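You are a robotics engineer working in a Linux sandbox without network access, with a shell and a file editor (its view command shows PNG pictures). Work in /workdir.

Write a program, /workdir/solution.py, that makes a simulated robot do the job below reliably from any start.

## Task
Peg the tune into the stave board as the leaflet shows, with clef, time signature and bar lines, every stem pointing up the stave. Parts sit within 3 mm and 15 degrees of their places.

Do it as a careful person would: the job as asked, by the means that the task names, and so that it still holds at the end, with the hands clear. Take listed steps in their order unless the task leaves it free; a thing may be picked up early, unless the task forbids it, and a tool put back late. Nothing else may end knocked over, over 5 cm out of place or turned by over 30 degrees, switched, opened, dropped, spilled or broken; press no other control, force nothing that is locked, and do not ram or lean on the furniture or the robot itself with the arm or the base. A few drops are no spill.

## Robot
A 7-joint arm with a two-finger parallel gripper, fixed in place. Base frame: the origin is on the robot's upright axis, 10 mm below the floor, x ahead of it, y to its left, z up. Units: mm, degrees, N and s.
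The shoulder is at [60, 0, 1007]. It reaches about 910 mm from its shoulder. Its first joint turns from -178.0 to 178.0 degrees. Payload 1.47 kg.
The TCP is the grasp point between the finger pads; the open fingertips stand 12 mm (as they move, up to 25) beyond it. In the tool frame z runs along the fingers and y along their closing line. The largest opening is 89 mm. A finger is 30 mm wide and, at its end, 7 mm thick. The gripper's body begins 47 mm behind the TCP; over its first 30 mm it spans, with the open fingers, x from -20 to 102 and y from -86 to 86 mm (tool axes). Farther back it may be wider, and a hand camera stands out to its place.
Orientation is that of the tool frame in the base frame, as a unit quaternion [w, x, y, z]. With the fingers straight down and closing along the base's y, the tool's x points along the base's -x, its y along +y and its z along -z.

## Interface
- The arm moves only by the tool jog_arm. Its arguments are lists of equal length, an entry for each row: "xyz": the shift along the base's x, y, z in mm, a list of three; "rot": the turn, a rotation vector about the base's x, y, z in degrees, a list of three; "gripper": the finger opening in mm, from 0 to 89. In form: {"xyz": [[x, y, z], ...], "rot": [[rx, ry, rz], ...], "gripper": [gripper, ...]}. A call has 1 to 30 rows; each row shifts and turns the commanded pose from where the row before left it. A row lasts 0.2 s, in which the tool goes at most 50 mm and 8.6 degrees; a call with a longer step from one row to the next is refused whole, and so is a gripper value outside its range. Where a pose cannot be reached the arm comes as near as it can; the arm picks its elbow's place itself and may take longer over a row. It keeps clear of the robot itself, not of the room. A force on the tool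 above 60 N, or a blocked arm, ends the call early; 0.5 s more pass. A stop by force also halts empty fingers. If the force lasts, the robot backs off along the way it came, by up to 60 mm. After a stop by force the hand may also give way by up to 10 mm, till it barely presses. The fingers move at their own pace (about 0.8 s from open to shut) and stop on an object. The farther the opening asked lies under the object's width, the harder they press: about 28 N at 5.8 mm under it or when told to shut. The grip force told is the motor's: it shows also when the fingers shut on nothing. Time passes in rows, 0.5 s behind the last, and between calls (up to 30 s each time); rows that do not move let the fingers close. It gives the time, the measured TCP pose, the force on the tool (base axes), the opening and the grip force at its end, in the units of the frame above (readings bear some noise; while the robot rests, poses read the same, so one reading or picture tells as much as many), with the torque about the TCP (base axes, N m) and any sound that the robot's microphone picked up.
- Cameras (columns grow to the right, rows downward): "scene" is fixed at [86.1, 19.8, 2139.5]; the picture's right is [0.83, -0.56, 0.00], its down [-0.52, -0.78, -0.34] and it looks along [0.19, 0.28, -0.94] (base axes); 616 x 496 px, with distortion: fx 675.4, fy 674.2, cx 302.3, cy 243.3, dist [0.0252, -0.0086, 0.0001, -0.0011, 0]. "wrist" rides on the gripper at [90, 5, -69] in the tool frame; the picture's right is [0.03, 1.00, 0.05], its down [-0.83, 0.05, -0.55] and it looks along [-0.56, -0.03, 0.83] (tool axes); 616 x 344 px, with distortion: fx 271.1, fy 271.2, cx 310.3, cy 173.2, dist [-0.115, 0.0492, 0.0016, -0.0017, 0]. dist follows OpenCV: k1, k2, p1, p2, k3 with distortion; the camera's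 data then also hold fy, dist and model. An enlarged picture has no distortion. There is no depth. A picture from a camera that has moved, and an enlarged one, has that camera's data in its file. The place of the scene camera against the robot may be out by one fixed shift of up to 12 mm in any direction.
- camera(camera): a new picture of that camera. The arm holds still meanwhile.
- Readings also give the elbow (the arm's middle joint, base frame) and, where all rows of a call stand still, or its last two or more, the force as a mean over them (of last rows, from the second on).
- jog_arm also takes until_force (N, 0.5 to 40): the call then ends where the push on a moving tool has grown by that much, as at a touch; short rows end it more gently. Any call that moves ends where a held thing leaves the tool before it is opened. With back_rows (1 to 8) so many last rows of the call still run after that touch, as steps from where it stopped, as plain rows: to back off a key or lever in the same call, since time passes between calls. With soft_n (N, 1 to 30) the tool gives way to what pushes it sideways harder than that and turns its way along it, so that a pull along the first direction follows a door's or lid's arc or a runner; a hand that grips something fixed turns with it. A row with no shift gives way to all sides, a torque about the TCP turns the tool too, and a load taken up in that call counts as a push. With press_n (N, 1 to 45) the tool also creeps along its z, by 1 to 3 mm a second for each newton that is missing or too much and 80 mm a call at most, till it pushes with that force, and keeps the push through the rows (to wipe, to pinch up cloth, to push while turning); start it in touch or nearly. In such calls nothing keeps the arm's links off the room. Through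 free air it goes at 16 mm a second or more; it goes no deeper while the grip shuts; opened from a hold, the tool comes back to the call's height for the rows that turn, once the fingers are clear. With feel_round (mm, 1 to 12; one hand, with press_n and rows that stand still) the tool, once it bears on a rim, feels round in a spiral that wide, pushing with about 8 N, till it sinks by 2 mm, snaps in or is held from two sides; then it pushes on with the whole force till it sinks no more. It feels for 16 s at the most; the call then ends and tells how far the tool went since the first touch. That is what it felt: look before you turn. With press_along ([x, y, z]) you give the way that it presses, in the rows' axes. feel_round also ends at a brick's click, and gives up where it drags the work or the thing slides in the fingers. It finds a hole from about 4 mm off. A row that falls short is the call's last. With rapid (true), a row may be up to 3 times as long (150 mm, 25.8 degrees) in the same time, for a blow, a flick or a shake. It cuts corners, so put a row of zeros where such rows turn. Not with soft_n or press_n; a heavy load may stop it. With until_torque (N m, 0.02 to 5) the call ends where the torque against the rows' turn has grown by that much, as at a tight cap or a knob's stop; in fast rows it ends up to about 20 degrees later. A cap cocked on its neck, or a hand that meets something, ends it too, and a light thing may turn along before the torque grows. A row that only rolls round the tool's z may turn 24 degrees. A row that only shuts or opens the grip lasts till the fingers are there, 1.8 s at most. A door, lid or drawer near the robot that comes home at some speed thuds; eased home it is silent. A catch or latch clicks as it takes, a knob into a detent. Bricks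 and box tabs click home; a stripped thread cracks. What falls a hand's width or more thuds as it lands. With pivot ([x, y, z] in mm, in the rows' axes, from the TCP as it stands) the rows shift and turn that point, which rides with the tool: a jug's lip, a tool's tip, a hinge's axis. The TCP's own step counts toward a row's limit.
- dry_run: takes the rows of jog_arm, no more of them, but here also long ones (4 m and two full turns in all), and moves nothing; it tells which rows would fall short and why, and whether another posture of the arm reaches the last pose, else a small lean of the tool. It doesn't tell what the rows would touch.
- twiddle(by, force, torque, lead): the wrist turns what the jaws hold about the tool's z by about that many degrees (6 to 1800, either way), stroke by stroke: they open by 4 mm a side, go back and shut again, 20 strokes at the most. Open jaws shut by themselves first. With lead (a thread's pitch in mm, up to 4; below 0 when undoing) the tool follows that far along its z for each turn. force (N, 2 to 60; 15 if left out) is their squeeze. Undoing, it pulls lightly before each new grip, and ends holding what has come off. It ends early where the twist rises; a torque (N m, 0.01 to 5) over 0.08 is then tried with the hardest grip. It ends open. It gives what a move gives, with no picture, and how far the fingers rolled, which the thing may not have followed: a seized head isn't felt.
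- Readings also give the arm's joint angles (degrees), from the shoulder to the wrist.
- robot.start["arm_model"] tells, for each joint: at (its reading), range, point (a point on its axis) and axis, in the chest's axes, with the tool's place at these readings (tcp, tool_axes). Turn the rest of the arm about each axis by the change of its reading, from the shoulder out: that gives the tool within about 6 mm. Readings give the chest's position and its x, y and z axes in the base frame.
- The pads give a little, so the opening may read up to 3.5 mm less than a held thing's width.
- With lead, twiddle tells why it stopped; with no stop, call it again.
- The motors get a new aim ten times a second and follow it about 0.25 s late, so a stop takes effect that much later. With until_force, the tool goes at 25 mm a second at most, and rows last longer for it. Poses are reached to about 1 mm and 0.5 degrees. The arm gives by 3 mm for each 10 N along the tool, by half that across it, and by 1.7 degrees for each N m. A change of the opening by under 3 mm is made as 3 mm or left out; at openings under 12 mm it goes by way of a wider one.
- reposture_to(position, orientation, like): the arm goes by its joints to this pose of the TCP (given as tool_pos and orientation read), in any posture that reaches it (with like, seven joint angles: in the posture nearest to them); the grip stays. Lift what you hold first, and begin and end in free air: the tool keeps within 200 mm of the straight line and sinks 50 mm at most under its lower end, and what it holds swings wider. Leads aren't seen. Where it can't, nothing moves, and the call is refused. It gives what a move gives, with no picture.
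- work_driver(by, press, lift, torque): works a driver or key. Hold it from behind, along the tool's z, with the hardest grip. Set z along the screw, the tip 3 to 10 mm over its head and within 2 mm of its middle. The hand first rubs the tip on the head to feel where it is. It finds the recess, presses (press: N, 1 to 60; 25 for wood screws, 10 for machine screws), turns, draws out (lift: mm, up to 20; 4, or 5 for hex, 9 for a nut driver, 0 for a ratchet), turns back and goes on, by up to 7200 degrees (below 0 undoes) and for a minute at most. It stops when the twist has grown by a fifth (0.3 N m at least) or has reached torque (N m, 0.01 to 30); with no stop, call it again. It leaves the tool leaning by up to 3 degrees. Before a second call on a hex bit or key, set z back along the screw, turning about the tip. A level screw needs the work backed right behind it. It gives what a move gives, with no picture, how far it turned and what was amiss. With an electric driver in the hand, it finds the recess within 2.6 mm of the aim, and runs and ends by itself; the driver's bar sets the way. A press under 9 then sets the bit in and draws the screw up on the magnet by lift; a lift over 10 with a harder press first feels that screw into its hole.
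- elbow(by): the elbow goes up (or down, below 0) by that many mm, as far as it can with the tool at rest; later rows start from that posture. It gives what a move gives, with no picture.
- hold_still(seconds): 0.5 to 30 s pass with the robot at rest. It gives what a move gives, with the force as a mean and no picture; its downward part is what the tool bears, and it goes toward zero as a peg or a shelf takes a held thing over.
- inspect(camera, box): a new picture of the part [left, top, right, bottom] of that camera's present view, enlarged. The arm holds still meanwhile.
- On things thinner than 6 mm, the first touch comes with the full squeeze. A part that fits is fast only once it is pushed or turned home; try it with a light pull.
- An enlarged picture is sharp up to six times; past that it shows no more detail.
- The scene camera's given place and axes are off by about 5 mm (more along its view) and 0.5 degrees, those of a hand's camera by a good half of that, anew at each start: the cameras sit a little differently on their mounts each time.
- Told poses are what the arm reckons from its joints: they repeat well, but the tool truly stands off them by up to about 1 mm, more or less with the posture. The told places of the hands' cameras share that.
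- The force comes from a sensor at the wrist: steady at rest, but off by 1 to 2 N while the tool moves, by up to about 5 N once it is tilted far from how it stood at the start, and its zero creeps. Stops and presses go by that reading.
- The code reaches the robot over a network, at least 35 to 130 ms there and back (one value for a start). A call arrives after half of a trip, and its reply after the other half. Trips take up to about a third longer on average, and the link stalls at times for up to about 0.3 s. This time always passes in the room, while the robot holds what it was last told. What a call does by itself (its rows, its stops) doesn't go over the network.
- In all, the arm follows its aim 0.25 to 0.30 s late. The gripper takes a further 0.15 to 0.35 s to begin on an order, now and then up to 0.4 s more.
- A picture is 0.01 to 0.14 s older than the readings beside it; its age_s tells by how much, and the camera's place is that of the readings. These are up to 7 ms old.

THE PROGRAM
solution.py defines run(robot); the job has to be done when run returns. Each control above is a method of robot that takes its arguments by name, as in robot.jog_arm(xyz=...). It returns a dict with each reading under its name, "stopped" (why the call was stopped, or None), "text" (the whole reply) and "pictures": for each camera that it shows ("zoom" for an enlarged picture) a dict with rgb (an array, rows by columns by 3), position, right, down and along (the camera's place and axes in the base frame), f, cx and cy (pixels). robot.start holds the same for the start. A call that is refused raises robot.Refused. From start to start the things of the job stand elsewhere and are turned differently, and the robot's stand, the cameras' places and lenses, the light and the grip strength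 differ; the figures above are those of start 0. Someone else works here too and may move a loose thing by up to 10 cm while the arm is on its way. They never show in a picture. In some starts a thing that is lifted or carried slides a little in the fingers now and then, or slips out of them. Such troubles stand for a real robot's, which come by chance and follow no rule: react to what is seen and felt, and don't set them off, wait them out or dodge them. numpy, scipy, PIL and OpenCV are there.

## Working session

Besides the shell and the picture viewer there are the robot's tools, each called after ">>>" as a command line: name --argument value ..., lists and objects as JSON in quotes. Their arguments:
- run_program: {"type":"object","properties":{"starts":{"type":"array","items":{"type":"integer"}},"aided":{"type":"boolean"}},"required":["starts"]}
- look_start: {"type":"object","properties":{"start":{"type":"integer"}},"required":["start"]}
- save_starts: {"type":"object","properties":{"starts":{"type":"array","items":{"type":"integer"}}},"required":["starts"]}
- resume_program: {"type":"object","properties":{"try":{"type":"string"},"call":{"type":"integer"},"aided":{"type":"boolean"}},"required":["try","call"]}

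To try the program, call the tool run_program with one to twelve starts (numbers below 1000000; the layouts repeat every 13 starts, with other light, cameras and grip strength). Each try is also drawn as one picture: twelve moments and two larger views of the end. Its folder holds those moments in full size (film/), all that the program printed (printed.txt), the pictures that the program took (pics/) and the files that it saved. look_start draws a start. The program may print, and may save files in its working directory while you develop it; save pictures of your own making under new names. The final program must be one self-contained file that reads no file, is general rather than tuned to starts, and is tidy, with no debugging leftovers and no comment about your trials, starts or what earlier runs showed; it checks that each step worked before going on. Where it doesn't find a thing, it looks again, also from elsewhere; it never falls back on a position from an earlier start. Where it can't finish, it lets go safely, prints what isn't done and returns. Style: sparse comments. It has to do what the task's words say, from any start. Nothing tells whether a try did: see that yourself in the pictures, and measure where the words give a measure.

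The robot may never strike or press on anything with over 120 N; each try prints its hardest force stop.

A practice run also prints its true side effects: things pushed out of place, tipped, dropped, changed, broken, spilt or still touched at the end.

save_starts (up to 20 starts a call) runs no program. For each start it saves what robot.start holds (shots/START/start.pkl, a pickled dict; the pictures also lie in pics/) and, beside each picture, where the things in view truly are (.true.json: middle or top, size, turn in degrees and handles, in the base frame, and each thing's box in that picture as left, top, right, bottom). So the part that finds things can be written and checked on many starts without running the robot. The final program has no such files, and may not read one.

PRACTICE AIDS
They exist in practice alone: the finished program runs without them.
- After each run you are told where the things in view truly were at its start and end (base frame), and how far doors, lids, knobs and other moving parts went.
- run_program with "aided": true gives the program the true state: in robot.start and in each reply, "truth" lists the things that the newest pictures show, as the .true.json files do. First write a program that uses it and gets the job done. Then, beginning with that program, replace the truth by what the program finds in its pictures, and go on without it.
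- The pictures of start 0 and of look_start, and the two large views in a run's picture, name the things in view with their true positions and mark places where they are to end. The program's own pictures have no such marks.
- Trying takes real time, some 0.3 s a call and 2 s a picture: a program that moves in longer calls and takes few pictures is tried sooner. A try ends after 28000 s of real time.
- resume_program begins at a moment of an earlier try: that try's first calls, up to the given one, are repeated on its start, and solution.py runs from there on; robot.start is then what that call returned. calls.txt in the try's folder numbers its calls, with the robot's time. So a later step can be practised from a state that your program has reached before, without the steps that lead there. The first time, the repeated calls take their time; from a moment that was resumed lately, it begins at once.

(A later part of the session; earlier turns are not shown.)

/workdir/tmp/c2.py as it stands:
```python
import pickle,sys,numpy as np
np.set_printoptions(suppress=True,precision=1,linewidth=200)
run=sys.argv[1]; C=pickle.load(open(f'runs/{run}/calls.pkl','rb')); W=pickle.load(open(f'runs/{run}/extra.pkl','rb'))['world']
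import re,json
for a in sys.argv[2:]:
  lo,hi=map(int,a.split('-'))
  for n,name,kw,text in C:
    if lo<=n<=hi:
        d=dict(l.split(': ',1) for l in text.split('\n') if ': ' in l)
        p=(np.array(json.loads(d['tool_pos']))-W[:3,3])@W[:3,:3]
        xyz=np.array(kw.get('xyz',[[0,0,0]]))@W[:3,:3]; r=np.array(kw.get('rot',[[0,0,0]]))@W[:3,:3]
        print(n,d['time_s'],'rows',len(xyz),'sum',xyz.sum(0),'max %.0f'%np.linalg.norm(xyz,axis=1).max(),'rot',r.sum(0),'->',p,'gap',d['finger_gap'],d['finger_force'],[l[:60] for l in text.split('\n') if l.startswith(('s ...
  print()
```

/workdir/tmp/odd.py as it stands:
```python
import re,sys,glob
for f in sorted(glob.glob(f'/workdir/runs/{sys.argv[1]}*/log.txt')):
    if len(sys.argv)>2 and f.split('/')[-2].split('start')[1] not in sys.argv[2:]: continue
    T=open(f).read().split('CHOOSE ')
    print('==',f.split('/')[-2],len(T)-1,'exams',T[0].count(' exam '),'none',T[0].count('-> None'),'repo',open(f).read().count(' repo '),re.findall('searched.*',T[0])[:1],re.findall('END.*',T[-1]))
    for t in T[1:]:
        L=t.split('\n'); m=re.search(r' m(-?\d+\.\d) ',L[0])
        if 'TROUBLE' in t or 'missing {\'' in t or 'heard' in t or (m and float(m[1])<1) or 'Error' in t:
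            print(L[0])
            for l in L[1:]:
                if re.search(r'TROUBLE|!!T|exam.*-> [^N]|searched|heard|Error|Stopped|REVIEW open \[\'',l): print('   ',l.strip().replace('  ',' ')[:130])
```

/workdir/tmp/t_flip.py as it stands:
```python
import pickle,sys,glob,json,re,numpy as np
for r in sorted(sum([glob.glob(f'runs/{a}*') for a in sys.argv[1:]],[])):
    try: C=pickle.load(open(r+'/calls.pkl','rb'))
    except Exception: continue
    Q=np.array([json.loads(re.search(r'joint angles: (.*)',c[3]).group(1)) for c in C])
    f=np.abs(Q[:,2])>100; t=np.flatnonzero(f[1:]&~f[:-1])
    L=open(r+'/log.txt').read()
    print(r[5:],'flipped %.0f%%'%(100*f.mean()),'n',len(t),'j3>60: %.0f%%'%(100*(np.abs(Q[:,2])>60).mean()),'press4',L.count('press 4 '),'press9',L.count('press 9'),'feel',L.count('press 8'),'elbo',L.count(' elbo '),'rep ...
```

>>> run_program --starts '[55,56,59,10,17,60,61]' --aided true

```text
start 55: the program ran to its end; ended at 2554 s after 1265 calls; force stops 0; side effects: none; picture: runs/018_start55/film.png
truly, at the start (base frame, mm): quarter note middle [322.0, 388.0, 743.0], turned 23.0 degrees; quarter note middle [471.0, 457.0, 736.0], turned -33.0 degrees; quarter note middle [317.0, 51.0, 740.0], turned -67.0 degrees; quarter note middle [326.0, 177.0, 737.0], turned 16.0 degrees; half note middle [606.0, -293.0, 745.0], turned 131.0 degrees; half note middle [360.0, 415.0, 741.0], turned -120.0 degrees; quarter note middle [322.0, -22.0, 743.0], turned -48.0 degrees; quarter note middle [303.0, -139.0, 739.0], turned -117.0 degrees; quarter note middle [471.0, -164.0, 748.0], turned 63.0 degrees; quarter note middle [551.0, -357.0, 737.0], turned 86.0 degrees; whole note middle [457.0, 372.0, 748.0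], turned 154.0 degrees; treble clef middle [438.0, -331.0, 743.0], turned 172.0 degrees; time signature middle [617.0, 401.0, 746.0], turned 85.0 degrees; bar line middle [532.0, 334.0, 750.0], turned 91.0 degrees; bar line middle [533.0, 300.0, 750.0], turned 91.0 degrees; bar line middle [555.0, -317.0, 750.0], turned -42.0 degrees
truly, at the end (base frame, mm): quarter note middle [566.0, -122.0, 758.0], turned -89.0 degrees; quarter note middle [551.0, 131.0, 758.0], turned -89.0 degrees; quarter note middle [550.0, 191.0, 758.0], turned -89.0 degrees; quarter note middle [561.0, 102.0, 758.0], turned -90.0 degrees; half note middle [572.0, 49.0, 758.0], turned -93.0 degrees; half note middle [563.0, 20.0, 758.0], turned -88.0 degrees; quarter note middle [555.0, -33.0, 758.0], turned -89.0 degrees; quarter note middle [550.0, 162.0, 758.0], turned -89.0 degrees; quarter note middle [575.0, -63.0, 758.0], turned -90.0 degrees; quarter note middle [566.0, -92.0, 758.0], turned -88.0 degrees; whole note middle [540.0, -175.0, 758.0], turned 92.0 degrees; treble clef middle [558.0, 255.0, 757.0], turned -89.0 degrees; time signature middle [558.0, 225.0, 757.0], turned -89.0 degrees; bar line middle [562.0, 76.0, 758.0], turned 91.0 degrees; bar line middle [564.0, -6.0, 758.0], turned 92.0 degrees; bar line middle [567.0, -149.0, 758.0], turned -89.0 degrees

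start 56: the program ran to its end; ended at 2082 s after 1064 calls; force stops 0; side effects: none; picture: runs/018_start56/film.png
truly, at the start (base frame, mm): quarter note middle [147.0, 500.0, 730.0], turned -158.0 degrees; quarter note middle [136.0, 622.0, 730.0], turned 74.0 degrees; quarter note middle [314.0, 524.0, 735.0], turned 124.0 degrees; quarter note middle [319.0, 410.0, 738.0], turned -46.0 degrees; half note middle [772.0, 109.0, 721.0], turned -170.0 degrees; half note middle [296.0, 789.0, 722.0], turned -37.0 degrees; quarter note middle [376.0, 256.0, 718.0], turned 71.0 degrees; quarter note middle [496.0, 53.0, 721.0], turned 43.0 degrees; quarter note middle [515.0, 275.0, 730.0], turned 110.0 degrees; quarter note middle [619.0, 63.0, 743.0], turned 68.0 degrees; whole note middle [447.0, 195.0, 733.0], turned 64.0 degrees; treble clef middle [702.0, 200.0, 734.0], turned -52.0 degrees; time signature middle [380.0, 762.0, 732.0], turned -95.0 degrees; bar line middle [308.0, 697.0, 735.0], turned 128.0 degrees; bar line middle [331.0, 668.0, 735.0], turned 128.0 degrees; bar line middle [736.0, 157.0, 735.0], turned 97.0 degrees
truly, at the end (base frame, mm): quarter note middle [454.0, 537.0, 743.0], turned -52.0 degrees; quarter note middle [564.0, 398.0, 743.0], turned -53.0 degrees; quarter note middle [599.0, 386.0, 743.0], turned -52.0 degrees; quarter note middle [631.0, 330.0, 743.0], turned -51.0 degrees; half note middle [537.0, 449.0, 743.0], turned -51.0 degrees; half note middle [525.0, 480.0, 743.0], turned -52.0 degrees; quarter note middle [434.0, 562.0, 743.0], turned -51.0 degrees; quarter note middle [415.0, 586.0, 743.0], turned -55.0 degrees; quarter note middle [611.0, 355.0, 743.0], turned -52.0 degrees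; quarter note middle [482.0, 518.0, 743.0], turned -51.0 degrees; whole note middle [643.0, 267.0, 743.0], turned 129.0 degrees; treble clef middle [380.0, 646.0, 742.0], turned -51.0 degrees; time signature middle [400.0, 621.0, 742.0], turned -52.0 degrees; bar line middle [499.0, 496.0, 743.0], turned 129.0 degrees; bar line middle [554.0, 427.0, 743.0], turned 129.0 degrees; bar line middle [648.0, 308.0, 743.0], turned 128.0 degrees

start 59: the program ran to its end; ended at 2152 s after 1021 calls; force stops 0; side effects: none; picture: runs/018_start59/film.png
truly, at the start (base frame, mm): quarter note middle [218.0, 798.0, 720.0], turned 5.0 degrees; quarter note middle [265.0, 571.0, 731.0], turned -80.0 degrees; quarter note middle [112.0, 538.0, 723.0], turned 28.0 degrees; quarter note middle [309.0, 547.0, 731.0], turned -51.0 degrees; half note middle [624.0, 127.0, 723.0], turned 122.0 degrees; half note middle [288.0, 357.0, 731.0], turned -19.0 degrees; quarter note middle [538.0, 41.0, 722.0], turned 104.0 degrees; quarter note middle [209.0, 422.0, 727.0], turned 10.0 degrees; quarter note middle [435.0, 199.0, 726.0], turned 98.0 degrees; quarter note middle [480.0, 135.0, 723.0], turned 58.0 degrees; whole note middle [159.0, 760.0, 726.0], turned 150.0 degrees; treble clef middle [639.0, 272.0, 735.0], turned 132.0 degrees; time signature middle [94.0, 706.0, 729.0], turned -164.0 degrees; bar line middle [244.0, 714.0, 736.0], turned 132.0 degrees; bar line middle [267.0, 688.0, 736.0], turned 132.0 degrees; bar line middle [673.0, 233.0, 736.0], turned -18.0 degrees
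truly, at the end (base frame, mm): quarter note middle [349.0, 616.0, 744.0], turned -49.0 degrees; quarter note middle [389.0, 572.0, 744.0], turned -47.0 degrees; quarter note middle [417.0, 555.0, 744.0], turned -50.0 degrees; quarter note middle [498.0, 449.0, 744.0], turned -48.0 degrees; half note middle [471.0, 493.0, 744.0], turned -51.0 degrees; half note middle [458.0, 523.0, 744.0], turned -49.0 degrees; quarter note middle [566.0, 389.0, 744.0], turned -49.0 degrees; quarter note middle [533.0, 439.0, 744.0], turned -49.0 degrees; quarter note middle [369.0, 594.0, 744.0], turned -49.0 degrees; quarter note middle [546.0, 411.0, 744.0], turned -49.0 degrees; whole note middle [580.0, 331.0, 744.0], turned 132.0 degrees; treble clef middle [314.0, 670.0, 743.0], turned -48.0 degrees; time signature middle [333.0, 647.0, 743.0], turned -48.0 degrees; bar line middle [433.0, 536.0, 744.0], turned 132.0 degrees; bar line middle [488.0, 475.0, 744.0], turned 132.0 degrees; bar line middle [583.0, 369.0, 744.0], turned -48.0 degrees

start 10: the program ran to its end; ended at 1972 s after 986 calls; force stops 0; side effects: none; picture: runs/018_start10/film.png
truly, at the start (base frame, mm): quarter note middle [8.0, 521.0, 731.0], turned 73.0 degrees; quarter note middle [-31.0, 592.0, 740.0], turned -55.0 degrees; quarter note middle [236.0, 345.0, 743.0], turned -134.0 degrees; quarter note middle [93.0, 642.0, 743.0], turned 167.0 degrees; half note middle [502.0, 108.0, 731.0], turned -50.0 degrees; quarter note middle [271.0, 289.0, 731.0], turned 61.0 degrees; quarter note middle [412.0, 171.0, 731.0], turned 173.0 degrees; quarter note middle [566.0, 131.0, 739.0], turned 108.0 degrees; quarter note middle [680.0, 200.0, 731.0], turned -147.0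 degrees; whole note middle [323.0, 275.0, 734.0], turned -38.0 degrees; treble clef middle [602.0, 305.0, 743.0], turned 138.0 degrees; time signature middle [58.0, 713.0, 733.0], turned 166.0 degrees; bar line middle [160.0, 696.0, 744.0], turned 138.0 degrees; bar line middle [186.0, 674.0, 744.0], turned 138.0 degrees; bar line middle [625.0, 277.0, 743.0], turned 141.0 degrees; stave tune work board middle [355.0, 462.0, 732.0], turned -42.0 degrees
truly, at the end (base frame, mm): quarter note middle [298.0, 594.0, 752.0], turned -42.0 degrees; quarter note middle [276.0, 613.0, 752.0], turned -43.0 degrees; quarter note middle [349.0, 561.0, 752.0], turned -42.0 degrees; quarter note middle [320.0, 574.0, 752.0], turned -41.0 degrees; half note middle [411.0, 506.0, 752.0], turned -47.0 degrees; half note middle [394.0, 534.0, 752.0], turned -42.0 degrees; quarter note middle [443.0, 466.0, 752.0], turned -42.0 degrees; quarter note middle [493.0, 434.0, 752.0], turned -39.0 degrees; quarter note middle [515.0, 413.0, 752.0], turned -42.0 degrees; quarter note middle [477.0, 460.0, 752.0], turned -42.0 degrees; whole note middle [536.0, 358.0, 752.0], turned -42.0 degrees; treble clef middle [235.0, 663.0, 751.0], turned -41.0 degrees; time signature middle [257.0, 643.0, 751.0], turned -42.0 degrees; bar line middle [368.0, 544.0, 752.0], turned 138.0 degrees; bar line middle [429.0, 490.0, 752.0], turned 139.0 degrees; bar line middle [535.0, 396.0, 752.0], turned 138.0 degrees

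start 17: the program ran to its end; ended at 1288 s after 661 calls; force stops 0; side effects: none; picture: runs/018_start17/film.png
truly, at the start (base frame, mm): quarter note middle [159.0, 520.0, 734.0], turned -144.0 degrees; quarter note middle [133.0, 623.0, 730.0], turned 76.0 degrees; quarter note middle [314.0, 524.0, 735.0], turned 124.0 degrees; quarter note middle [320.0, 411.0, 737.0], turned -46.0 degrees; half note middle [769.0, 110.0, 721.0], turned -179.0 degrees; half note middle [295.0, 816.0, 730.0], turned -168.0 degrees; quarter note middle [384.0, 257.0, 718.0], turned 71.0 degrees; quarter note middle [496.0, 54.0, 721.0], turned 45.0 degrees; quarter note middle [514.0, 272.0, 730.0], turned 120.0 degrees; quarter note middle [634.0, 69.0, 730.0], turned -125.0 degrees; whole note middle [447.0, 195.0, 733.0], turned 64.0 degrees; treble clef middle [702.0, 200.0, 734.0], turned -51.0 degrees; time signature middle [380.0, 762.0, 732.0], turned -95.0 degrees; bar line middle [308.0, 697.0, 735.0], turned 128.0 degrees; bar line middle [331.0, 668.0, 735.0], turned 128.0 degrees; bar line middle [736.0, 157.0, 735.0], turned 97.0 degrees
truly, at the end (base frame, mm): quarter note middle [455.0, 536.0, 743.0], turned -55.0 degrees; quarter note middle [435.0, 562.0, 743.0], turned -52.0 degrees; quarter note middle [482.0, 518.0, 743.0], turned -51.0 degrees; quarter note middle [564.0, 399.0, 743.0], turned -51.0 degrees; half note middle [537.0, 449.0, 743.0], turned -51.0 degrees; half note middle [295.0, 816.0, 730.0], turned -168.0 degrees; quarter note middle [415.0, 587.0, 743.0], turned -51.0 degrees; quarter note middle [611.0, 356.0, 743.0], turned -51.0 degrees; quarter note middle [600.0, 386.0, 743.0], turned -53.0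 degrees; quarter note middle [632.0, 330.0, 743.0], turned -53.0 degrees; whole note middle [643.0, 267.0, 743.0], turned 129.0 degrees; treble clef middle [381.0, 647.0, 742.0], turned -52.0 degrees; time signature middle [400.0, 621.0, 742.0], turned -51.0 degrees; bar line middle [500.0, 496.0, 743.0], turned 128.0 degrees; bar line middle [555.0, 427.0, 743.0], turned 128.0 degrees; bar line middle [649.0, 308.0, 743.0], turned 128.0 degrees

start 60: the program ran to its end; ended at 1527 s after 764 calls; force stops 0; side effects: none; picture: runs/018_start60/film.png
truly, at the start (base frame, mm): quarter note middle [79.0, 551.0, 739.0], turned -157.0 degrees; quarter note middle [298.0, 416.0, 733.0], turned -25.0 degrees; quarter note middle [283.0, 333.0, 744.0], turned -42.0 degrees; quarter note middle [321.0, 191.0, 731.0], turned 43.0 degrees; half note middle [653.0, 29.0, 734.0], turned 89.0 degrees; half note middle [241.0, 680.0, 743.0], turned -31.0 degrees; quarter note middle [141.0, 317.0, 730.0], turned 78.0 degrees; quarter note middle [485.0, 224.0, 733.0], turned -55.0 degrees; quarter note middle [377.0, 151.0, 728.0], turned 93.0 degrees; quarter note middle [545.0, 154.0, 744.0], turned 104.0 degrees; whole note middle [116.0, 375.0, 734.0], turned 69.0 degrees; treble clef middle [642.0, 205.0, 743.0], turned 138.0 degrees; time signature middle [145.0, 702.0, 733.0], turned -79.0 degrees; bar line middle [190.0, 605.0, 744.0], turned 138.0 degrees; bar line middle [217.0, 582.0, 744.0], turned 138.0 degrees; bar line middle [681.0, 170.0, 744.0], turned 138.0 degrees
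truly, at the end (base frame, mm): quarter note middle [383.0, 466.0, 752.0], turned -42.0 degrees; quarter note middle [309.0, 519.0, 752.0], turned -43.0 degrees; quarter note middle [515.0, 363.0, 752.0], turned -41.0 degrees; quarter note middle [531.0, 335.0, 752.0], turned -42.0 degrees; half note middle [430.0, 438.0, 752.0], turned -43.0 degrees; half note middle [446.0, 410.0, 752.0], turned -43.0 degrees; quarter note middle [480.0, 368.0, 752.0], turned -42.0 degrees; quarter note middle [332.0, 499.0, 752.0], turned -42.0 degrees; quarter note middle [354.0, 480.0, 752.0], turned -42.0 degrees; quarter note middle [554.0, 315.0, 752.0], turned -42.0 degrees; whole note middle [575.0, 258.0, 752.0], turned -41.0 degrees; treble clef middle [267.0, 569.0, 751.0], turned -42.0 degrees; time signature middle [289.0, 549.0, 751.0], turned -42.0 degrees; bar line middle [403.0, 448.0, 752.0], turned 139.0 degrees; bar line middle [466.0, 393.0, 752.0], turned 138.0 degrees; bar line middle [574.0, 297.0, 752.0], turned 138.0 degrees

start 61: the program ran to its end; ended at 1626 s after 823 calls; force stops 0; side effects: none; picture: runs/018_start61/film.png
truly, at the start (base frame, mm): quarter note middle [-24.0, 517.0, 729.0], turned 97.0 degrees; quarter note middle [-22.0, 616.0, 730.0], turned -3.0 degrees; quarter note middle [235.0, 228.0, 730.0], turned 131.0 degrees; half note middle [441.0, 237.0, 742.0], turned 142.0 degrees; half note middle [136.0, 528.0, 739.0], turned -55.0 degrees; quarter note middle [124.0, 320.0, 730.0], turned 126.0 degrees; quarter note middle [429.0, 59.0, 724.0], turned 112.0 degrees; quarter note middle [571.0, 74.0, 733.0], turned -13.0 degrees; quarter note middle [334.0, 129.0, 730.0], turned 132.0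 degrees; whole note middle [11.0, 546.0, 742.0], turned 44.0 degrees; treble clef middle [586.0, 213.0, 743.0], turned 137.0 degrees; time signature middle [75.0, 684.0, 733.0], turned 77.0 degrees; bar line middle [149.0, 606.0, 744.0], turned 138.0 degrees; bar line middle [174.0, 583.0, 744.0], turned 138.0 degrees; bar line middle [627.0, 156.0, 742.0], turned 140.0 degrees; stave tune work board middle [342.0, 370.0, 731.0], turned -42.0 degrees
truly, at the end (base frame, mm): quarter note middle [286.0, 502.0, 751.0], turned -43.0 degrees; quarter note middle [308.0, 482.0, 751.0], turned -42.0 degrees; quarter note middle [463.0, 367.0, 751.0], turned -43.0 degrees; quarter note middle [335.0, 469.0, 751.0], turned -41.0 degrees; half note middle [397.0, 414.0, 751.0], turned -43.0 degrees; half note middle [381.0, 441.0, 751.0], turned -42.0 degrees; quarter note middle [429.0, 373.0, 751.0], turned -42.0 degrees; quarter note middle [264.0, 521.0, 751.0], turned -42.0 degrees; quarter note middle [501.0, 321.0, 751.0], turned -42.0 degrees; quarter note middle [479.0, 340.0, 751.0], turned -41.0 degrees; whole note middle [521.0, 265.0, 751.0], turned -37.0 degrees; treble clef middle [223.0, 570.0, 750.0], turned -42.0 degrees; time signature middle [245.0, 551.0, 750.0], turned -42.0 degrees; bar line middle [355.0, 451.0, 751.0], turned 139.0 degrees; bar line middle [416.0, 397.0, 751.0], turned 138.0 degrees; bar line middle [520.0, 303.0, 751.0], turned 138.0 degrees
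```

```bash
cd /workdir; python3 tmp/t_flip.py 018; python3 tmp/odd.py 018 2>&1 | cut -c1-190 | head -120
```

```text
018_start10 flipped 2% n 1 j3>60: 3% press4 11 press9 6 feel 6 elbo 1 repo 2
018_start17 flipped 0% n 0 j3>60: 1% press4 5 press9 3 feel 2 elbo 0 repo 0
018_start55 flipped 2% n 4 j3>60: 6% press4 4 press9 1 feel 0 elbo 0 repo 5
018_start56 flipped 0% n 0 j3>60: 1% press4 6 press9 4 feel 2 elbo 0 repo 0
018_start59 flipped 3% n 4 j3>60: 4% press4 9 press9 7 feel 6 elbo 0 repo 3
018_start60 flipped 1% n 3 j3>60: 3% press4 7 press9 4 feel 2 elbo 1 repo 3
018_start61 flipped 1% n 4 j3>60: 5% press4 6 press9 2 feel 2 elbo 2 repo 3
== 018_start10 40 exams 17 none 1 repo 2 ['searched () {} missing {} t 331.1'] ['END calls 986 pics 278 t 1972.0 cpu 171 real 2096 rss 590']
#176 t364 open15 ba(323,-25,-2) t0 y3 u21 mv0 SEAT m9.7 w4.6 phi0 5>4 sh0.0 x177,4 0s
    TROUBLE take #187 the part has left the fingers
    exam #201 [323 -25 -11] ba+0.11 -> ba(323,-25,-3) t1 y3 u-2 ok 2s
#625 t1289 open4 qu(-311,-235,-19) t90 y-158 u-180 mv0 LAY m0.1 w24.1 phi-37 15>14 sh0.0 x-292,-180 4s
    TROUBLE travel #634 the part has left the fingers
    exam #648 [-311 -103 -11] qu+0.13 -> qu(-310,-101,-11) t91 y-157 u156 ok 2s
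#752 t1542 open1 qu(-392,-224,-20) t91 y-103 u149 mv0 LAY m6.4 w16.1 phi-120 -1>4 sh0.0 x315,-174 4s
    TROUBLE travel #761 the part has left the fingers
    exam #805 [ 8 -86 -12] qu+0.13 -> qu(7,-84,-10) t90 y-135 u16 ok 2s
    searched () {} missing {} t 1640.3
#827 t1690 open1 qu(21,-145,1) t90 y3 u-17 mv1 LAY m0.5 w15.4 phi70 2>2 sh0.0 x-315,-176 5s
== 018_start17 27 exams 18 none 2 repo 0 ['searched () {} missing {} t 362.1'] ['END calls 661 pics 190 t 1287.8 cpu 141 real 1397 rss 552']
#543 t1058 open2 qu(74,-254,-20) t89 y-147 u-7 mv0 LAY m-1.7 w16.5 phi-109 -13>2 sh0.0 x20,-193 5s
#559 t1099 open2 qu(20,-202,0) t90 y-90 u-17 mv1 LAY m0.5 w16.5 phi-109 2>2 sh0.0 x338,-149 2s
== 018_start55 41 exams 18 none 2 repo 5 ['searched () {} missing {} t 496.9'] ['END calls 1265 pics 410 t 2553.6 cpu 362 real 2590 rss 598']
#268 t588 open13 qu(384,4,-16) t64 y175 u-180 mv0 SEAT m6.7 w13.8 phi100 58>-4 sh0.0 x123,-14 0s
    TROUBLE travel #276 the part has left the fingers
    exam #322 [326 -82 -12] qu+0.05 -> qu(327,-83,-10) t91 y-70 u-179 ok 2s
    searched () {} missing {} t 674.9
#407 t840 open11 qu(-325,-140,1) t91 y180 u-180 mv1 SEAT m5.6 w14.2 phi-90 -36>54 sh0.0 x62,-23 0s
    TROUBLE travel #417 the part has left the fingers
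    exam #473 [-466 -204 -12] ha+0.04 ha+0.04 ha+0.10 ha+0.10 -> ha(-470,-203,-19) t91 y-101 u149 ok 9s
    exam #479 [-346 -92 -12] qu+0.18 -> qu(-346,-92,-11) t179 y-135 u44 ok 2s
    searched () {} missing {} t 965.4
#525 t1051 open9 ha(-407,-184,-19) t90 y-121 u165 mv0 LAY m7.6 w14.2 phi-90 15>0 sh0.0 x-317,-140 2s
    see #529 0.07 [0. 0. 0.] [0 0 0] gap 20.9 !!T:ha [-64.7 -12.3  4.6] dt0
    TROUBLE take #529 the part has moved
#543 t1087 open9 ha(311,26,-10) t91 y-55 u-179 mv0 LAY m1.9 w24.2 phi139 -20>-19 sh0.0 x-317,-140 4s
    TROUBLE travel #552 the part has left the fingers
    exam #597 [-160 -108 -12] ha+0.06 -> ha(-159,-109,-10) t89 y-96 u-18 ok 2s
    searched () {} missing {} t 1188.2
    exam #659 [-159 -110 -11] ha+0.04 ha-0.01 ha+0.09 ha+0.09 -> ha(-159,-109,-10) t91 y-96 u-18 ok 10s
    REVIEW open ['the whole note in column 16', 'the half note in column 9', 'the half note in column 8'] h0.63/y-11 q0.71/y-39 t0.69/
    searched () {} missing {} t 1370.4
#707 t1395 open9 ba(-304,-19,-0) t0 y0 u4 mv0 SEAT m10.3 w4.7 phi0 0>0 sh0.0 x-45,4 4s
    TROUBLE travel #715 the part has left the fingers
    exam #766 [-218  -6  7] ba+0.14 -> ba(-219,-1,2) t91 y4 u180 ok 3s
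    searched () {} missing {} t 1490.8
#782 t1532 open9 qu(-325,-140,1) t92 y-180 u180 mv1 SEAT m5.6 w14.2 phi-90 -31>59 sh0.0 x-71,-13 4s
    TROUBLE travel #792 the part has left the fingers
    exam #838 [-352 -134 -12] qu+0.16 -> qu(-352,-128,-12) t180 y157 u-170 ok 2s
    searched () {} missing {} t 1627.6
#1022 t2075 open5 ha(-470,-203,-19) t90 y-101 u149 mv0 LAY m6.5 w16.8 phi-130 -8>5 sh0.0 x-317,-142 10s
    TROUBLE travel #1031 the part has left the fingers
    exam #1045 [-326 -94 -11] ha+0.08 -> ha(-336,-91,-11) t91 y-177 u162 ok 2s
#1077 t2200 open4 ha(-159,-109,-10) t91 y-96 u-18 mv0 LAY m-1.6 w2.8 phi-36 -3>-2 sh0.0 x-317,-177 5s
== 018_start56 36 exams 17 none 1 repo 0 ['searched () {} missing {} t 367.9'] ['END calls 1064 pics 355 t 2082.1 cpu 259 real 2155 rss 624']
#216 t448 open13 qu(290,-253,-20) t90 y-177 u-180 mv0 LAY m4.5 w25.9 phi-45 0>0 sh0.0 x-315,-194 4s
    TROUBLE travel #224 the part has left the fingers
    exam #239 [ 289 -108 -12] qu+0.12 -> qu(288,-106,-11) t90 y180 u18 ok 2s
#375 t774 open8 ba(-325,-20,-0) t0 y-0 u-170 mv0 SEAT m9.8 w5.0 phi0 9>9 sh0.0 x-48,5 1s
    TROUBLE travel #383 the part has left the fingers
    exam #441 [-325 -20  -4] ba+0.23 -> ba(-325,-20,-0) t0 y-0 u34 ok 3s
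    searched () {} missing {} t 892.9
#537 t1092 open5 qu(69,-260,-20) t89 y-147 u-7 mv0 LAY m0.3 w15.8 phi-100 -6>-8 sh0.0 x339,-149 4s
#645 t1300 open2 qu(288,-106,-11) t90 y180 u18 mv1 LAY m-0.2 w14.7 phi100 -9>-27 sh4.7 x339,-149 7s
    see #648 0.13 [0. 0. 0.] [0 0 0] gap 21.6 !!T:qu [ -0.8 12. -12.9] dt-0
    TROUBLE take #649 the fingers met something
    exam #663 [ 288 -106 -12] qu+0.13 -> qu(288,-94,-11) t90 y-180 u-18 ok 2s
#663 t1340 open2 qu(288,-94,-11) t90 y-180 u-18 mv2 LAY m-1.8 w25.9 phi-36 -3>-2 sh0.0 x20,-194 7s
#678 t1379 open2 qu(20,-202,1) t90 y-90 u-18 mv3 LAY m0.5 w16.6 phi-109 1>2 sh0.0 x339,-149 8s
#693 t1415 open2 qu(348,-150,0) t90 y-1 u-17 mv4 SEAT m3.3 w15.8 phi80 -31>59 sh0.0 x-172,-25 3s
    TROUBLE travel #701 the part has left the fingers
    exam #747 [ 396 -106 -12] qu+0.13 -> qu(394,-101,-11) t91 y-164 u167 ok 2s
    searched () {} missing {} t 1510.8
#747 t1511 open2 qu(394,-101,-11) t91 y-164 u167 mv0 LAY m9.1 w15.2 phi90 13>0 sh0.0 x339,-190 3s
    TROUBLE travel #756 the part has left the fingers
    exam #802 [ 386 -136 -12] qu+0.19 -> qu(390,-133,-12) t90 y116 u-28 ok 2s
    searched () {} missing {} t 1610.3
    REVIEW open ['the half note in column 8', 'the quarter note in column 3'] h0.69/y12 c0.73 t0.76 q0.76 q0.75 q0.78 b0.71 h0.76 b0.7
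    searched () {} missing {} t 1705.8
#902 t1788 open1 ha(-410,48,-19) t99 y179 u-178 mv0 LAY m-7.3 w19.8 phi-90 47>54 sh0.0 x339,-190 4s
    TROUBLE take #909 the fingers did not shut on the part
    exam #923 [-410  48 -21] ha+0.13 -> ha(-411,49,-19) t99 y155 u-177 ok 3s
== 018_start59 39 exams 30 none 12 repo 3 ['searched () {} missing {} t 633.0'] ['END calls 1021 pics 299 t 2152.0 cpu 254 real 2249 rss 549']
#569 t1217 open5 qu(-294,-188,0) t91 y-90 u180 mv1 SEAT m5.1 w14.2 phi-90 -31>59 sh0.0 x-289,-176 1s
    TROUBLE travel #579 the arm did not get to its goal
    exam #597 [-295 -188  0] qu+0.13 -> qu(-295,-187,0) t92 y-91 u180 ok 2s
#664 t1432 open4 qu(158,-139,1) t91 y179 u180 mv1 LAY m9.8 w13.8 phi100 10>10 sh0.0 x-293,-180 3s
    TROUBLE travel #673 the part has left the fingers
    exam #687 [-294 -104 -11] --1.00 qu+0.08 -> qu(-285,-108,-11) t89 y-96 u-179 !!T:qu [-0.7 -0.6 2. ] dt1 6s
#815 t1742 open2 ti(-398,-136,-8) t9 y-115 u91 mv0 SEAT m6.1 w74.6 phi90 40>40 sh2.4 x-194,4 0s
    see #818 0.25 [0. 0. 0.] [0 0 0] gap 81.5 !!T:ti [ 0.5 12.8 1.2] dt77
    TROUBLE take #818 the part has moved
    exam #832 [-398 -136 -19] ti+0.11 -> ti(-393,-119,-12) t87 y65 u8 ok 2s
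#881 t1868 open1 qu(-398,6,-19) t90 y143 u-7 mv0 LAY m-14.0 w18.4 phi90 47>47 sh0.0 x-129,-177 2s
    see #884 0.80 [ 0.4 0.2 -0.2] [0 1 0] gap 25.2 !!T:qu [-2. -0.9 1.6] dt1
    seeH #891 0.52 [0. 0. 0.] [0 0 0] gap 15.1 !!T:qu [-3.5 1.  0.6] dt-0
    see #897 0.35 [0. 0. 0.] [0 0 0] gap 25.5 !!T:qu [-5.1 1.5 -2.5] dt-0
    exam #903 [-137 -178  0] qu+0.15 -> qu(-136,-175,1) t90 y-164 u-17 ok 3s
#937 t1997 open1 qu(289,-176,-0) t0 y-2 u-152 mv3 SEAT m9.2 w13.8 phi-80 0>0 sh0.0 x-160,-23 1s
    TROUBLE take #945 the part has left the fingers
    exam #959 [ 288 -177  0] qu+0.28 -> qu(288,-176,-0) t1 y-6 u-11 ok 2s
== 018_start60 32 exams 17 none 1 repo 3 ['searched () {} missing {} t 374.2'] ['END calls 764 pics 205 t 1526.7 cpu 189 real 1679 rss 525']
#484 t964 open5 qu(141,-252,-19) t90 y-135 u-7 mv0 LAY m0.2 w15.0 phi-100 -5>-8 sh0.0 x322,-142 5s
#588 t1176 open2 qu(147,-100,-11) t90 y77 u-17 mv0 LAY m-2.5 w2.9 phi135 -28>-28 sh0.0 x132,-142 9s
#603 t1216 open2 qu(139,-142,1) t90 y-0 u-17 mv1 LAY m0.8 w15.7 phi70 -2>2 sh0.0 x322,-142 9s
#653 t1316 open1 qu(-122,-90,-11) t89 y107 u-17 mv0 LAY m-5.0 w5.3 phi90 -25>-25 sh0.0 x-171,-158 7s
#669 t1352 open1 qu(-166,-153,1) t89 y45 u-17 mv1 LAY m0.2 w15.7 phi70 2>2 sh0.0 x322,-142 5s
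== 018_start61 31 exams 20 none 4 repo 3 ['searched () {} missing {} t 460.8'] ['END calls 823 pics 237 t 1626.0 cpu 208 real 1744 rss 556']
#211 t461 open16 wh(-364,-155,-2) t1 y87 u81 mv0 SEAT m10.3 w17.6 phi19 0>0 sh0.0 x203,-23 1s
    see #214 0.10 [0. 0. 0.] [0 0 0] gap 24.7 !!T:qu [ -6.4 -44.9 -13. ] dt89
    TROUBLE take #214 the part has moved
    exam #259 [-354 -88 -12] wh+0.08 -> wh(-355,-90,-12) t89 y-128 u117 ok 2s
    searched () {} missing {} t 539.1
#635 t1229 open2 qu(286,-250,-19) t90 y-116 u-18 mv0 LAY m0.7 w14.6 phi-100 -8>-8 sh0.0 x-313,-175 10s
    TROUBLE travel #645 the arm did not get to its goal
    exam #664 [ 286 -250 -19] qu+0.20 -> qu(285,-249,-19) t90 y-116 u-17 ok 2s
#715 t1427 open1 qu(285,-249,-19) t90 y-116 u-17 mv1 LAY m0.0 w15.3 phi70 2>2 sh0.0 x-313,-175 5s
```

```bash
cd /workdir && grep -n "ha(" runs/018_start17/log.txt | head -3 | cut -c1-150; tail -4 runs/018_start17/log.txt | cut -c1-200;  grep "CHOOSE #569" -A8 runs/018_start59/log.txt | cut -c1-420; grep "CHOOSE #635" -A8 runs/018_start61/log.txt | cut -c1-420; python3 tmp/c2.py 018_start59 576-580;  python3 tmp/c2.py 018_start61 642-646; head -34 runs/018_start59/log.txt | cut -c1-130
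```

```text
13: exam #133 [-422   60  -12] ha+0.14 -> ha(-424,61,-20) t90 y154 u148 ok 2s
15: exam #147 [408 -16 -12] ha+0.18 -> ha(406,-12,-11) t14 y-128 u-127 ok 2s
78:CHOOSE #340 t668 open9 ha(406,-12,-11) t14 y-128 u-127 mv0 SEAT m9.8 w14.6 phi110 13>0 sh0.0 x11,-14 1s
REVIEW open ['the half note in column 8'] h0.71/y65 c0.71 t0.77 q0.80 q0.80 q0.80/y-3 q0.78 b0.80 h0.79 b0.81 q0.77 q0.81 q0.78 q0.77 b0.74 w0.69
CHOOSE #659 t1284 open1 None None 1s
PRINT Stopped: a part cannot be grasped. Not pegged in: the half note in column 8
END calls 661 pics 190 t 1287.8 cpu 141 real 1397 rss 552
CHOOSE #569 t1217 open5 qu(-294,-188,0) t91 y-90 u180 mv1 SEAT m5.1 w14.2 phi-90 -31>59 sh0.0 x-289,-176 1s
  see  #572 0.84 [ 0.1 -0.2  0.7] [-1  0  0] gap 21.6  ok
   #579 jog_ 1249.5 {'until_force': 8} [-302.46 -171.51   36.99] F [0.6 0.1 0.9] gap 14.3 20.7 [108, 61, -11, 69, -46, 80, 131]  stopped in row 9: the arm was blocked (arm near the robot's body); the commanded pose is now the measured one
  TROUBLE travel #579 the arm did not get to its goal
PRINT Another go at a quarter note: the arm did not get to its goal.
 board #591 [ 0.11 -0.01] -0.00 tray [0. 0.] 0.00
 exam #597 [-295 -188    0] qu+0.13 -> qu(-295,-187,0) t92 y-91 u180 ok 2s
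CHOOSE #597 t1290 open5 qu(-295,-187,0) t92 y-91 u180 mv2 SEAT m4.9 w14.2 phi-90 -26>65 sh0.0 x-289,-176 3s
  see  #601 0.86 [-0.3 -0.1  0.9] [-1  0 -1] gap 21.6  ok
CHOOSE #635 t1229 open2 qu(286,-250,-19) t90 y-116 u-18 mv0 LAY m0.7 w14.6 phi-100 -8>-8 sh0.0 x-313,-175 10s
  see  #638 0.86 [-0.1 -0.3 -0.1] [0 0 0] gap 21.6  ok
   #645 jog_ 1266.5 {'until_force': 8} [-332.74 -165.15   40.1 ] F [0.4 0.9 0. ] gap 14.8 20.5 [118, 29, -30, 114, 31, 47, 112]  stopped in row 10: the arm was blocked (arm near the robot's body); the commanded pose is now the measured one
  TROUBLE travel #645 the arm did not get to its goal
   #648 jog_ 1283.0 {'until_force': 3} [ 277.65 -258.44    3.8 ] F [0.4 1.  0.1] gap 14.3 20.1 [63, 14, -50, 149, 6, 26, -14]  stopped in row 9: touch
PRINT Another go at a quarter note: the arm did not get to its goal.
 board #656 [-0.03  0.17] -0.03 tray [ 0. -0.] -0.00
 exam #664 [ 286 -250  -19] qu+0.20 -> qu(285,-249,-19) t90 y-116 u-17 ok 2s
CHOOSE #664 t1313 open2 qu(-361,-214,-11) t90 y-131 u-28 mv0 LAY m1.1 w15.3 phi70 8>2 sh0.0 x-313,-175 10s
576 1234.4 rows 5 sum [ 0.2 -0.2 16.8] max 3 rot [0. 0. 0.] -> [-295.8 -208.9   32. ] gap 14.3 20.9 []
577 1241.1 rows 30 sum [-3.1 90.5 52.8] max 13 rot [  32.5   47.3 -113. ] -> [-300.4 -117.7   85.1] gap 14.3 20.5 []
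578 1244.8 rows 15 sum [ -2.4   4.9 -18.3] max 4 rot [ 57.2  36.3 -65. ] -> [-302.9 -113.1   66.7] gap 14.3 20.5 []
579 1249.5 rows 10 sum [  0.7 -73.8 -29.3] max 12 rot [-0.1  0.1 -0.1] -> [-302.5 -171.5   37. ] gap 14.3 20.7 ["stopped in row 9: the arm was blocked (arm near the robot's "]
580 1256.2 rows 30 sum [ 4.7 51.  43.1] max 15 rot [-75.5 -54.8 104.5] -> [-299.4 -120.2   80.4] gap 14.3 20.7 []

642 1254.5 rows 5 sum [-0.3  0.1 17.1] max 4 rot [0. 0. 0.] -> [ 277.5 -258.6   20.3] gap 14.8 20.3 []
643 1261.1 rows 30 sum [-566.4  157.8   40.2] max 44 rot [  0.6   1.5 -59.5] -> [-289.3 -100.3   60.6] gap 14.8 21.2 []
644 1262.2 rows 2 sum [-43.6   0.1  -0. ] max 44 rot [-0.3  0.1 -4.6] -> [-333.2 -100.6   60.8] gap 14.8 20.7 []
645 1266.5 rows 10 sum [ -0.2 -72.6 -20.4] max 12 rot [-0. -0. -0.] -> [-332.7 -165.1   40.1] gap 14.8 20.5 ["stopped in row 10: the arm was blocked (arm near the robot's"]
646 1272.0 rows 24 sum [610.3  62.2  20.3] max 44 rot [-0.2 -1.7 64.3] -> [ 277.9 -104.5   60.9] gap 14.8 21.1 []

fine [460.93 498.77 740.11] -48.4 0.9324 [ 0.61 -1.62  5.68] [ 0.    0.01 -0.14  0.22 -0.12 -0.21  0.  ] 51.8
tune q3 q3 q3 q4 h5 h4 q3 q5 q4 q4 w3
   #34 repo 80.7  [-396.19 -100.24  225.79] F [0.5 0.6 0.3] gap 88.8 0.0 [87, 40, 0, 67, -11, 54, 53]  
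 exam #65 [-340  -19   -4] --1.00 -> None 4s
 exam #71 [-303  -19   -4] ba+0.24 -> ba(-304,-19,-0) t0 y0 u65 ok 3s
 exam #77 [-269  -19   -4] ba+0.22 -> ba(-269,-19,-0) t0 y0 u85 ok 5s
 exam #84 [289 -19  -4] cl+0.19 -> cl(289,-18,-1) t1 y-180 u-175 ok 5s
 exam #90 [340 -19  -4] ba+0.13 -> ba(340,-18,-1) t1 y30 u-5 ok 4s
 exam #102 [-422 -128  -12] ti+0.20 ti+0.22 ti+0.22 -> ti(-398,-136,-8) t9 y-115 u91 ok 11s
 exam #108 [-240 -234  -12] --1.00 -> None 2s
 exam #114 [-396    6  -12] qu+0.03 qu+0.15 -> qu(-398,6,-19) t90 y143 u-7 !!T:qu [-1.7 -0.6  1.3] dt-0 6s
 exam #128 [ 266 -232  -12] qu+0.03 qu-0.00 qu+0.04 --1.00 -> qu(267,-233,-17) t97 y-91 u-175 ok 10s
   #130 jog_ 287.1  [-15.98 -91.39 118.19] F [ 0.5 -0.3 -0.1] gap 88.8 0.1 [175, -77, -90, 89, -56, 89, 28] ['out of reach, approa
   #131 jog_ 288.0  [-14.94 -90.98 135.69] F [ 0.4 -0.2  0. ] gap 88.8 0.1 [175, -76, -89, 88, -55, 90, 28] ['out of reach, approa
   #132 repo 291.9  [-16.76 -99.8  171.89] F [ 0.2 -0.2 -0.1] gap 88.8 0.0 [47, 26, 1, 91, 17, 76, -15]  
 exam #139 [-168 -106  -12] qu+0.12 -> qu(-164,-105,-10) t91 y54 u-180 ok 2s
 exam #145 [   8 -212  -12] ha+0.05 ha+0.05 -> ha(6,-211,-10) t90 y118 u-179 ok 6s
 exam #157 [-120  -84  -12] qu+0.02 qu-0.03 --1.00 qu+0.09 -> qu(-116,-79,-10) t91 y83 u-179 ok 10s
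 exam #163 [ 382 -146  -12] wh+0.07 -> wh(383,-145,-18) t97 y-25 u177 !!T:ha [ 7.5 17.8 -0. ] dt-0 2s
 exam #169 [-104 -222  -12] qu+0.11 -> qu(-106,-221,-10) t92 y155 u-168 ok 2s
 exam #175 [ 378 -240  -12] qu+0.17 -> qu(375,-241,-19) t91 y-123 u180 ok 2s
 exam #181 [-396  -52  -12] wh+0.17 -> wh(-394,-51,-10) t0 y18 u46 !!T:wh [-2.  -0.7  1. ] dt-0 2s
 exam #187 [294 -76 -12] --1.00 -> None 2s
 exam #193 [342 -66 -12] --1.00 -> None 2s
 exam #199 [338  22 -12] --1.00 -> None 2s
 exam #205 [ 196 -226  -12] qu+0.15 -> qu(197,-235,-20) t180 y-36 u-178 ok 2s
 exam #211 [-288  -64  -12] --1.00 -> None 2s
 exam #217 [-240 -234  -12] --1.00 qu+0.14 -> qu(-241,-235,-16) t58 y75 u-178 ok 6s
 exam #223 [294 -76 -12] --1.00 --1.00 -> None 5s
 exam #229 [342 -66 -12] --1.00 --1.00 -> None 6s
 exam #235 [-416 -148  -12] --1.00 --1.00 -> None 5s
 exam #241 [338  22 -12] --1.00 --1.00 -> None 5s
 exam #247 [-288  -64  -12] --1.00 --1.00 -> None 5s
 exam #253 [-250  -66  -12] --1.00 --1.00 -> None 5s
```

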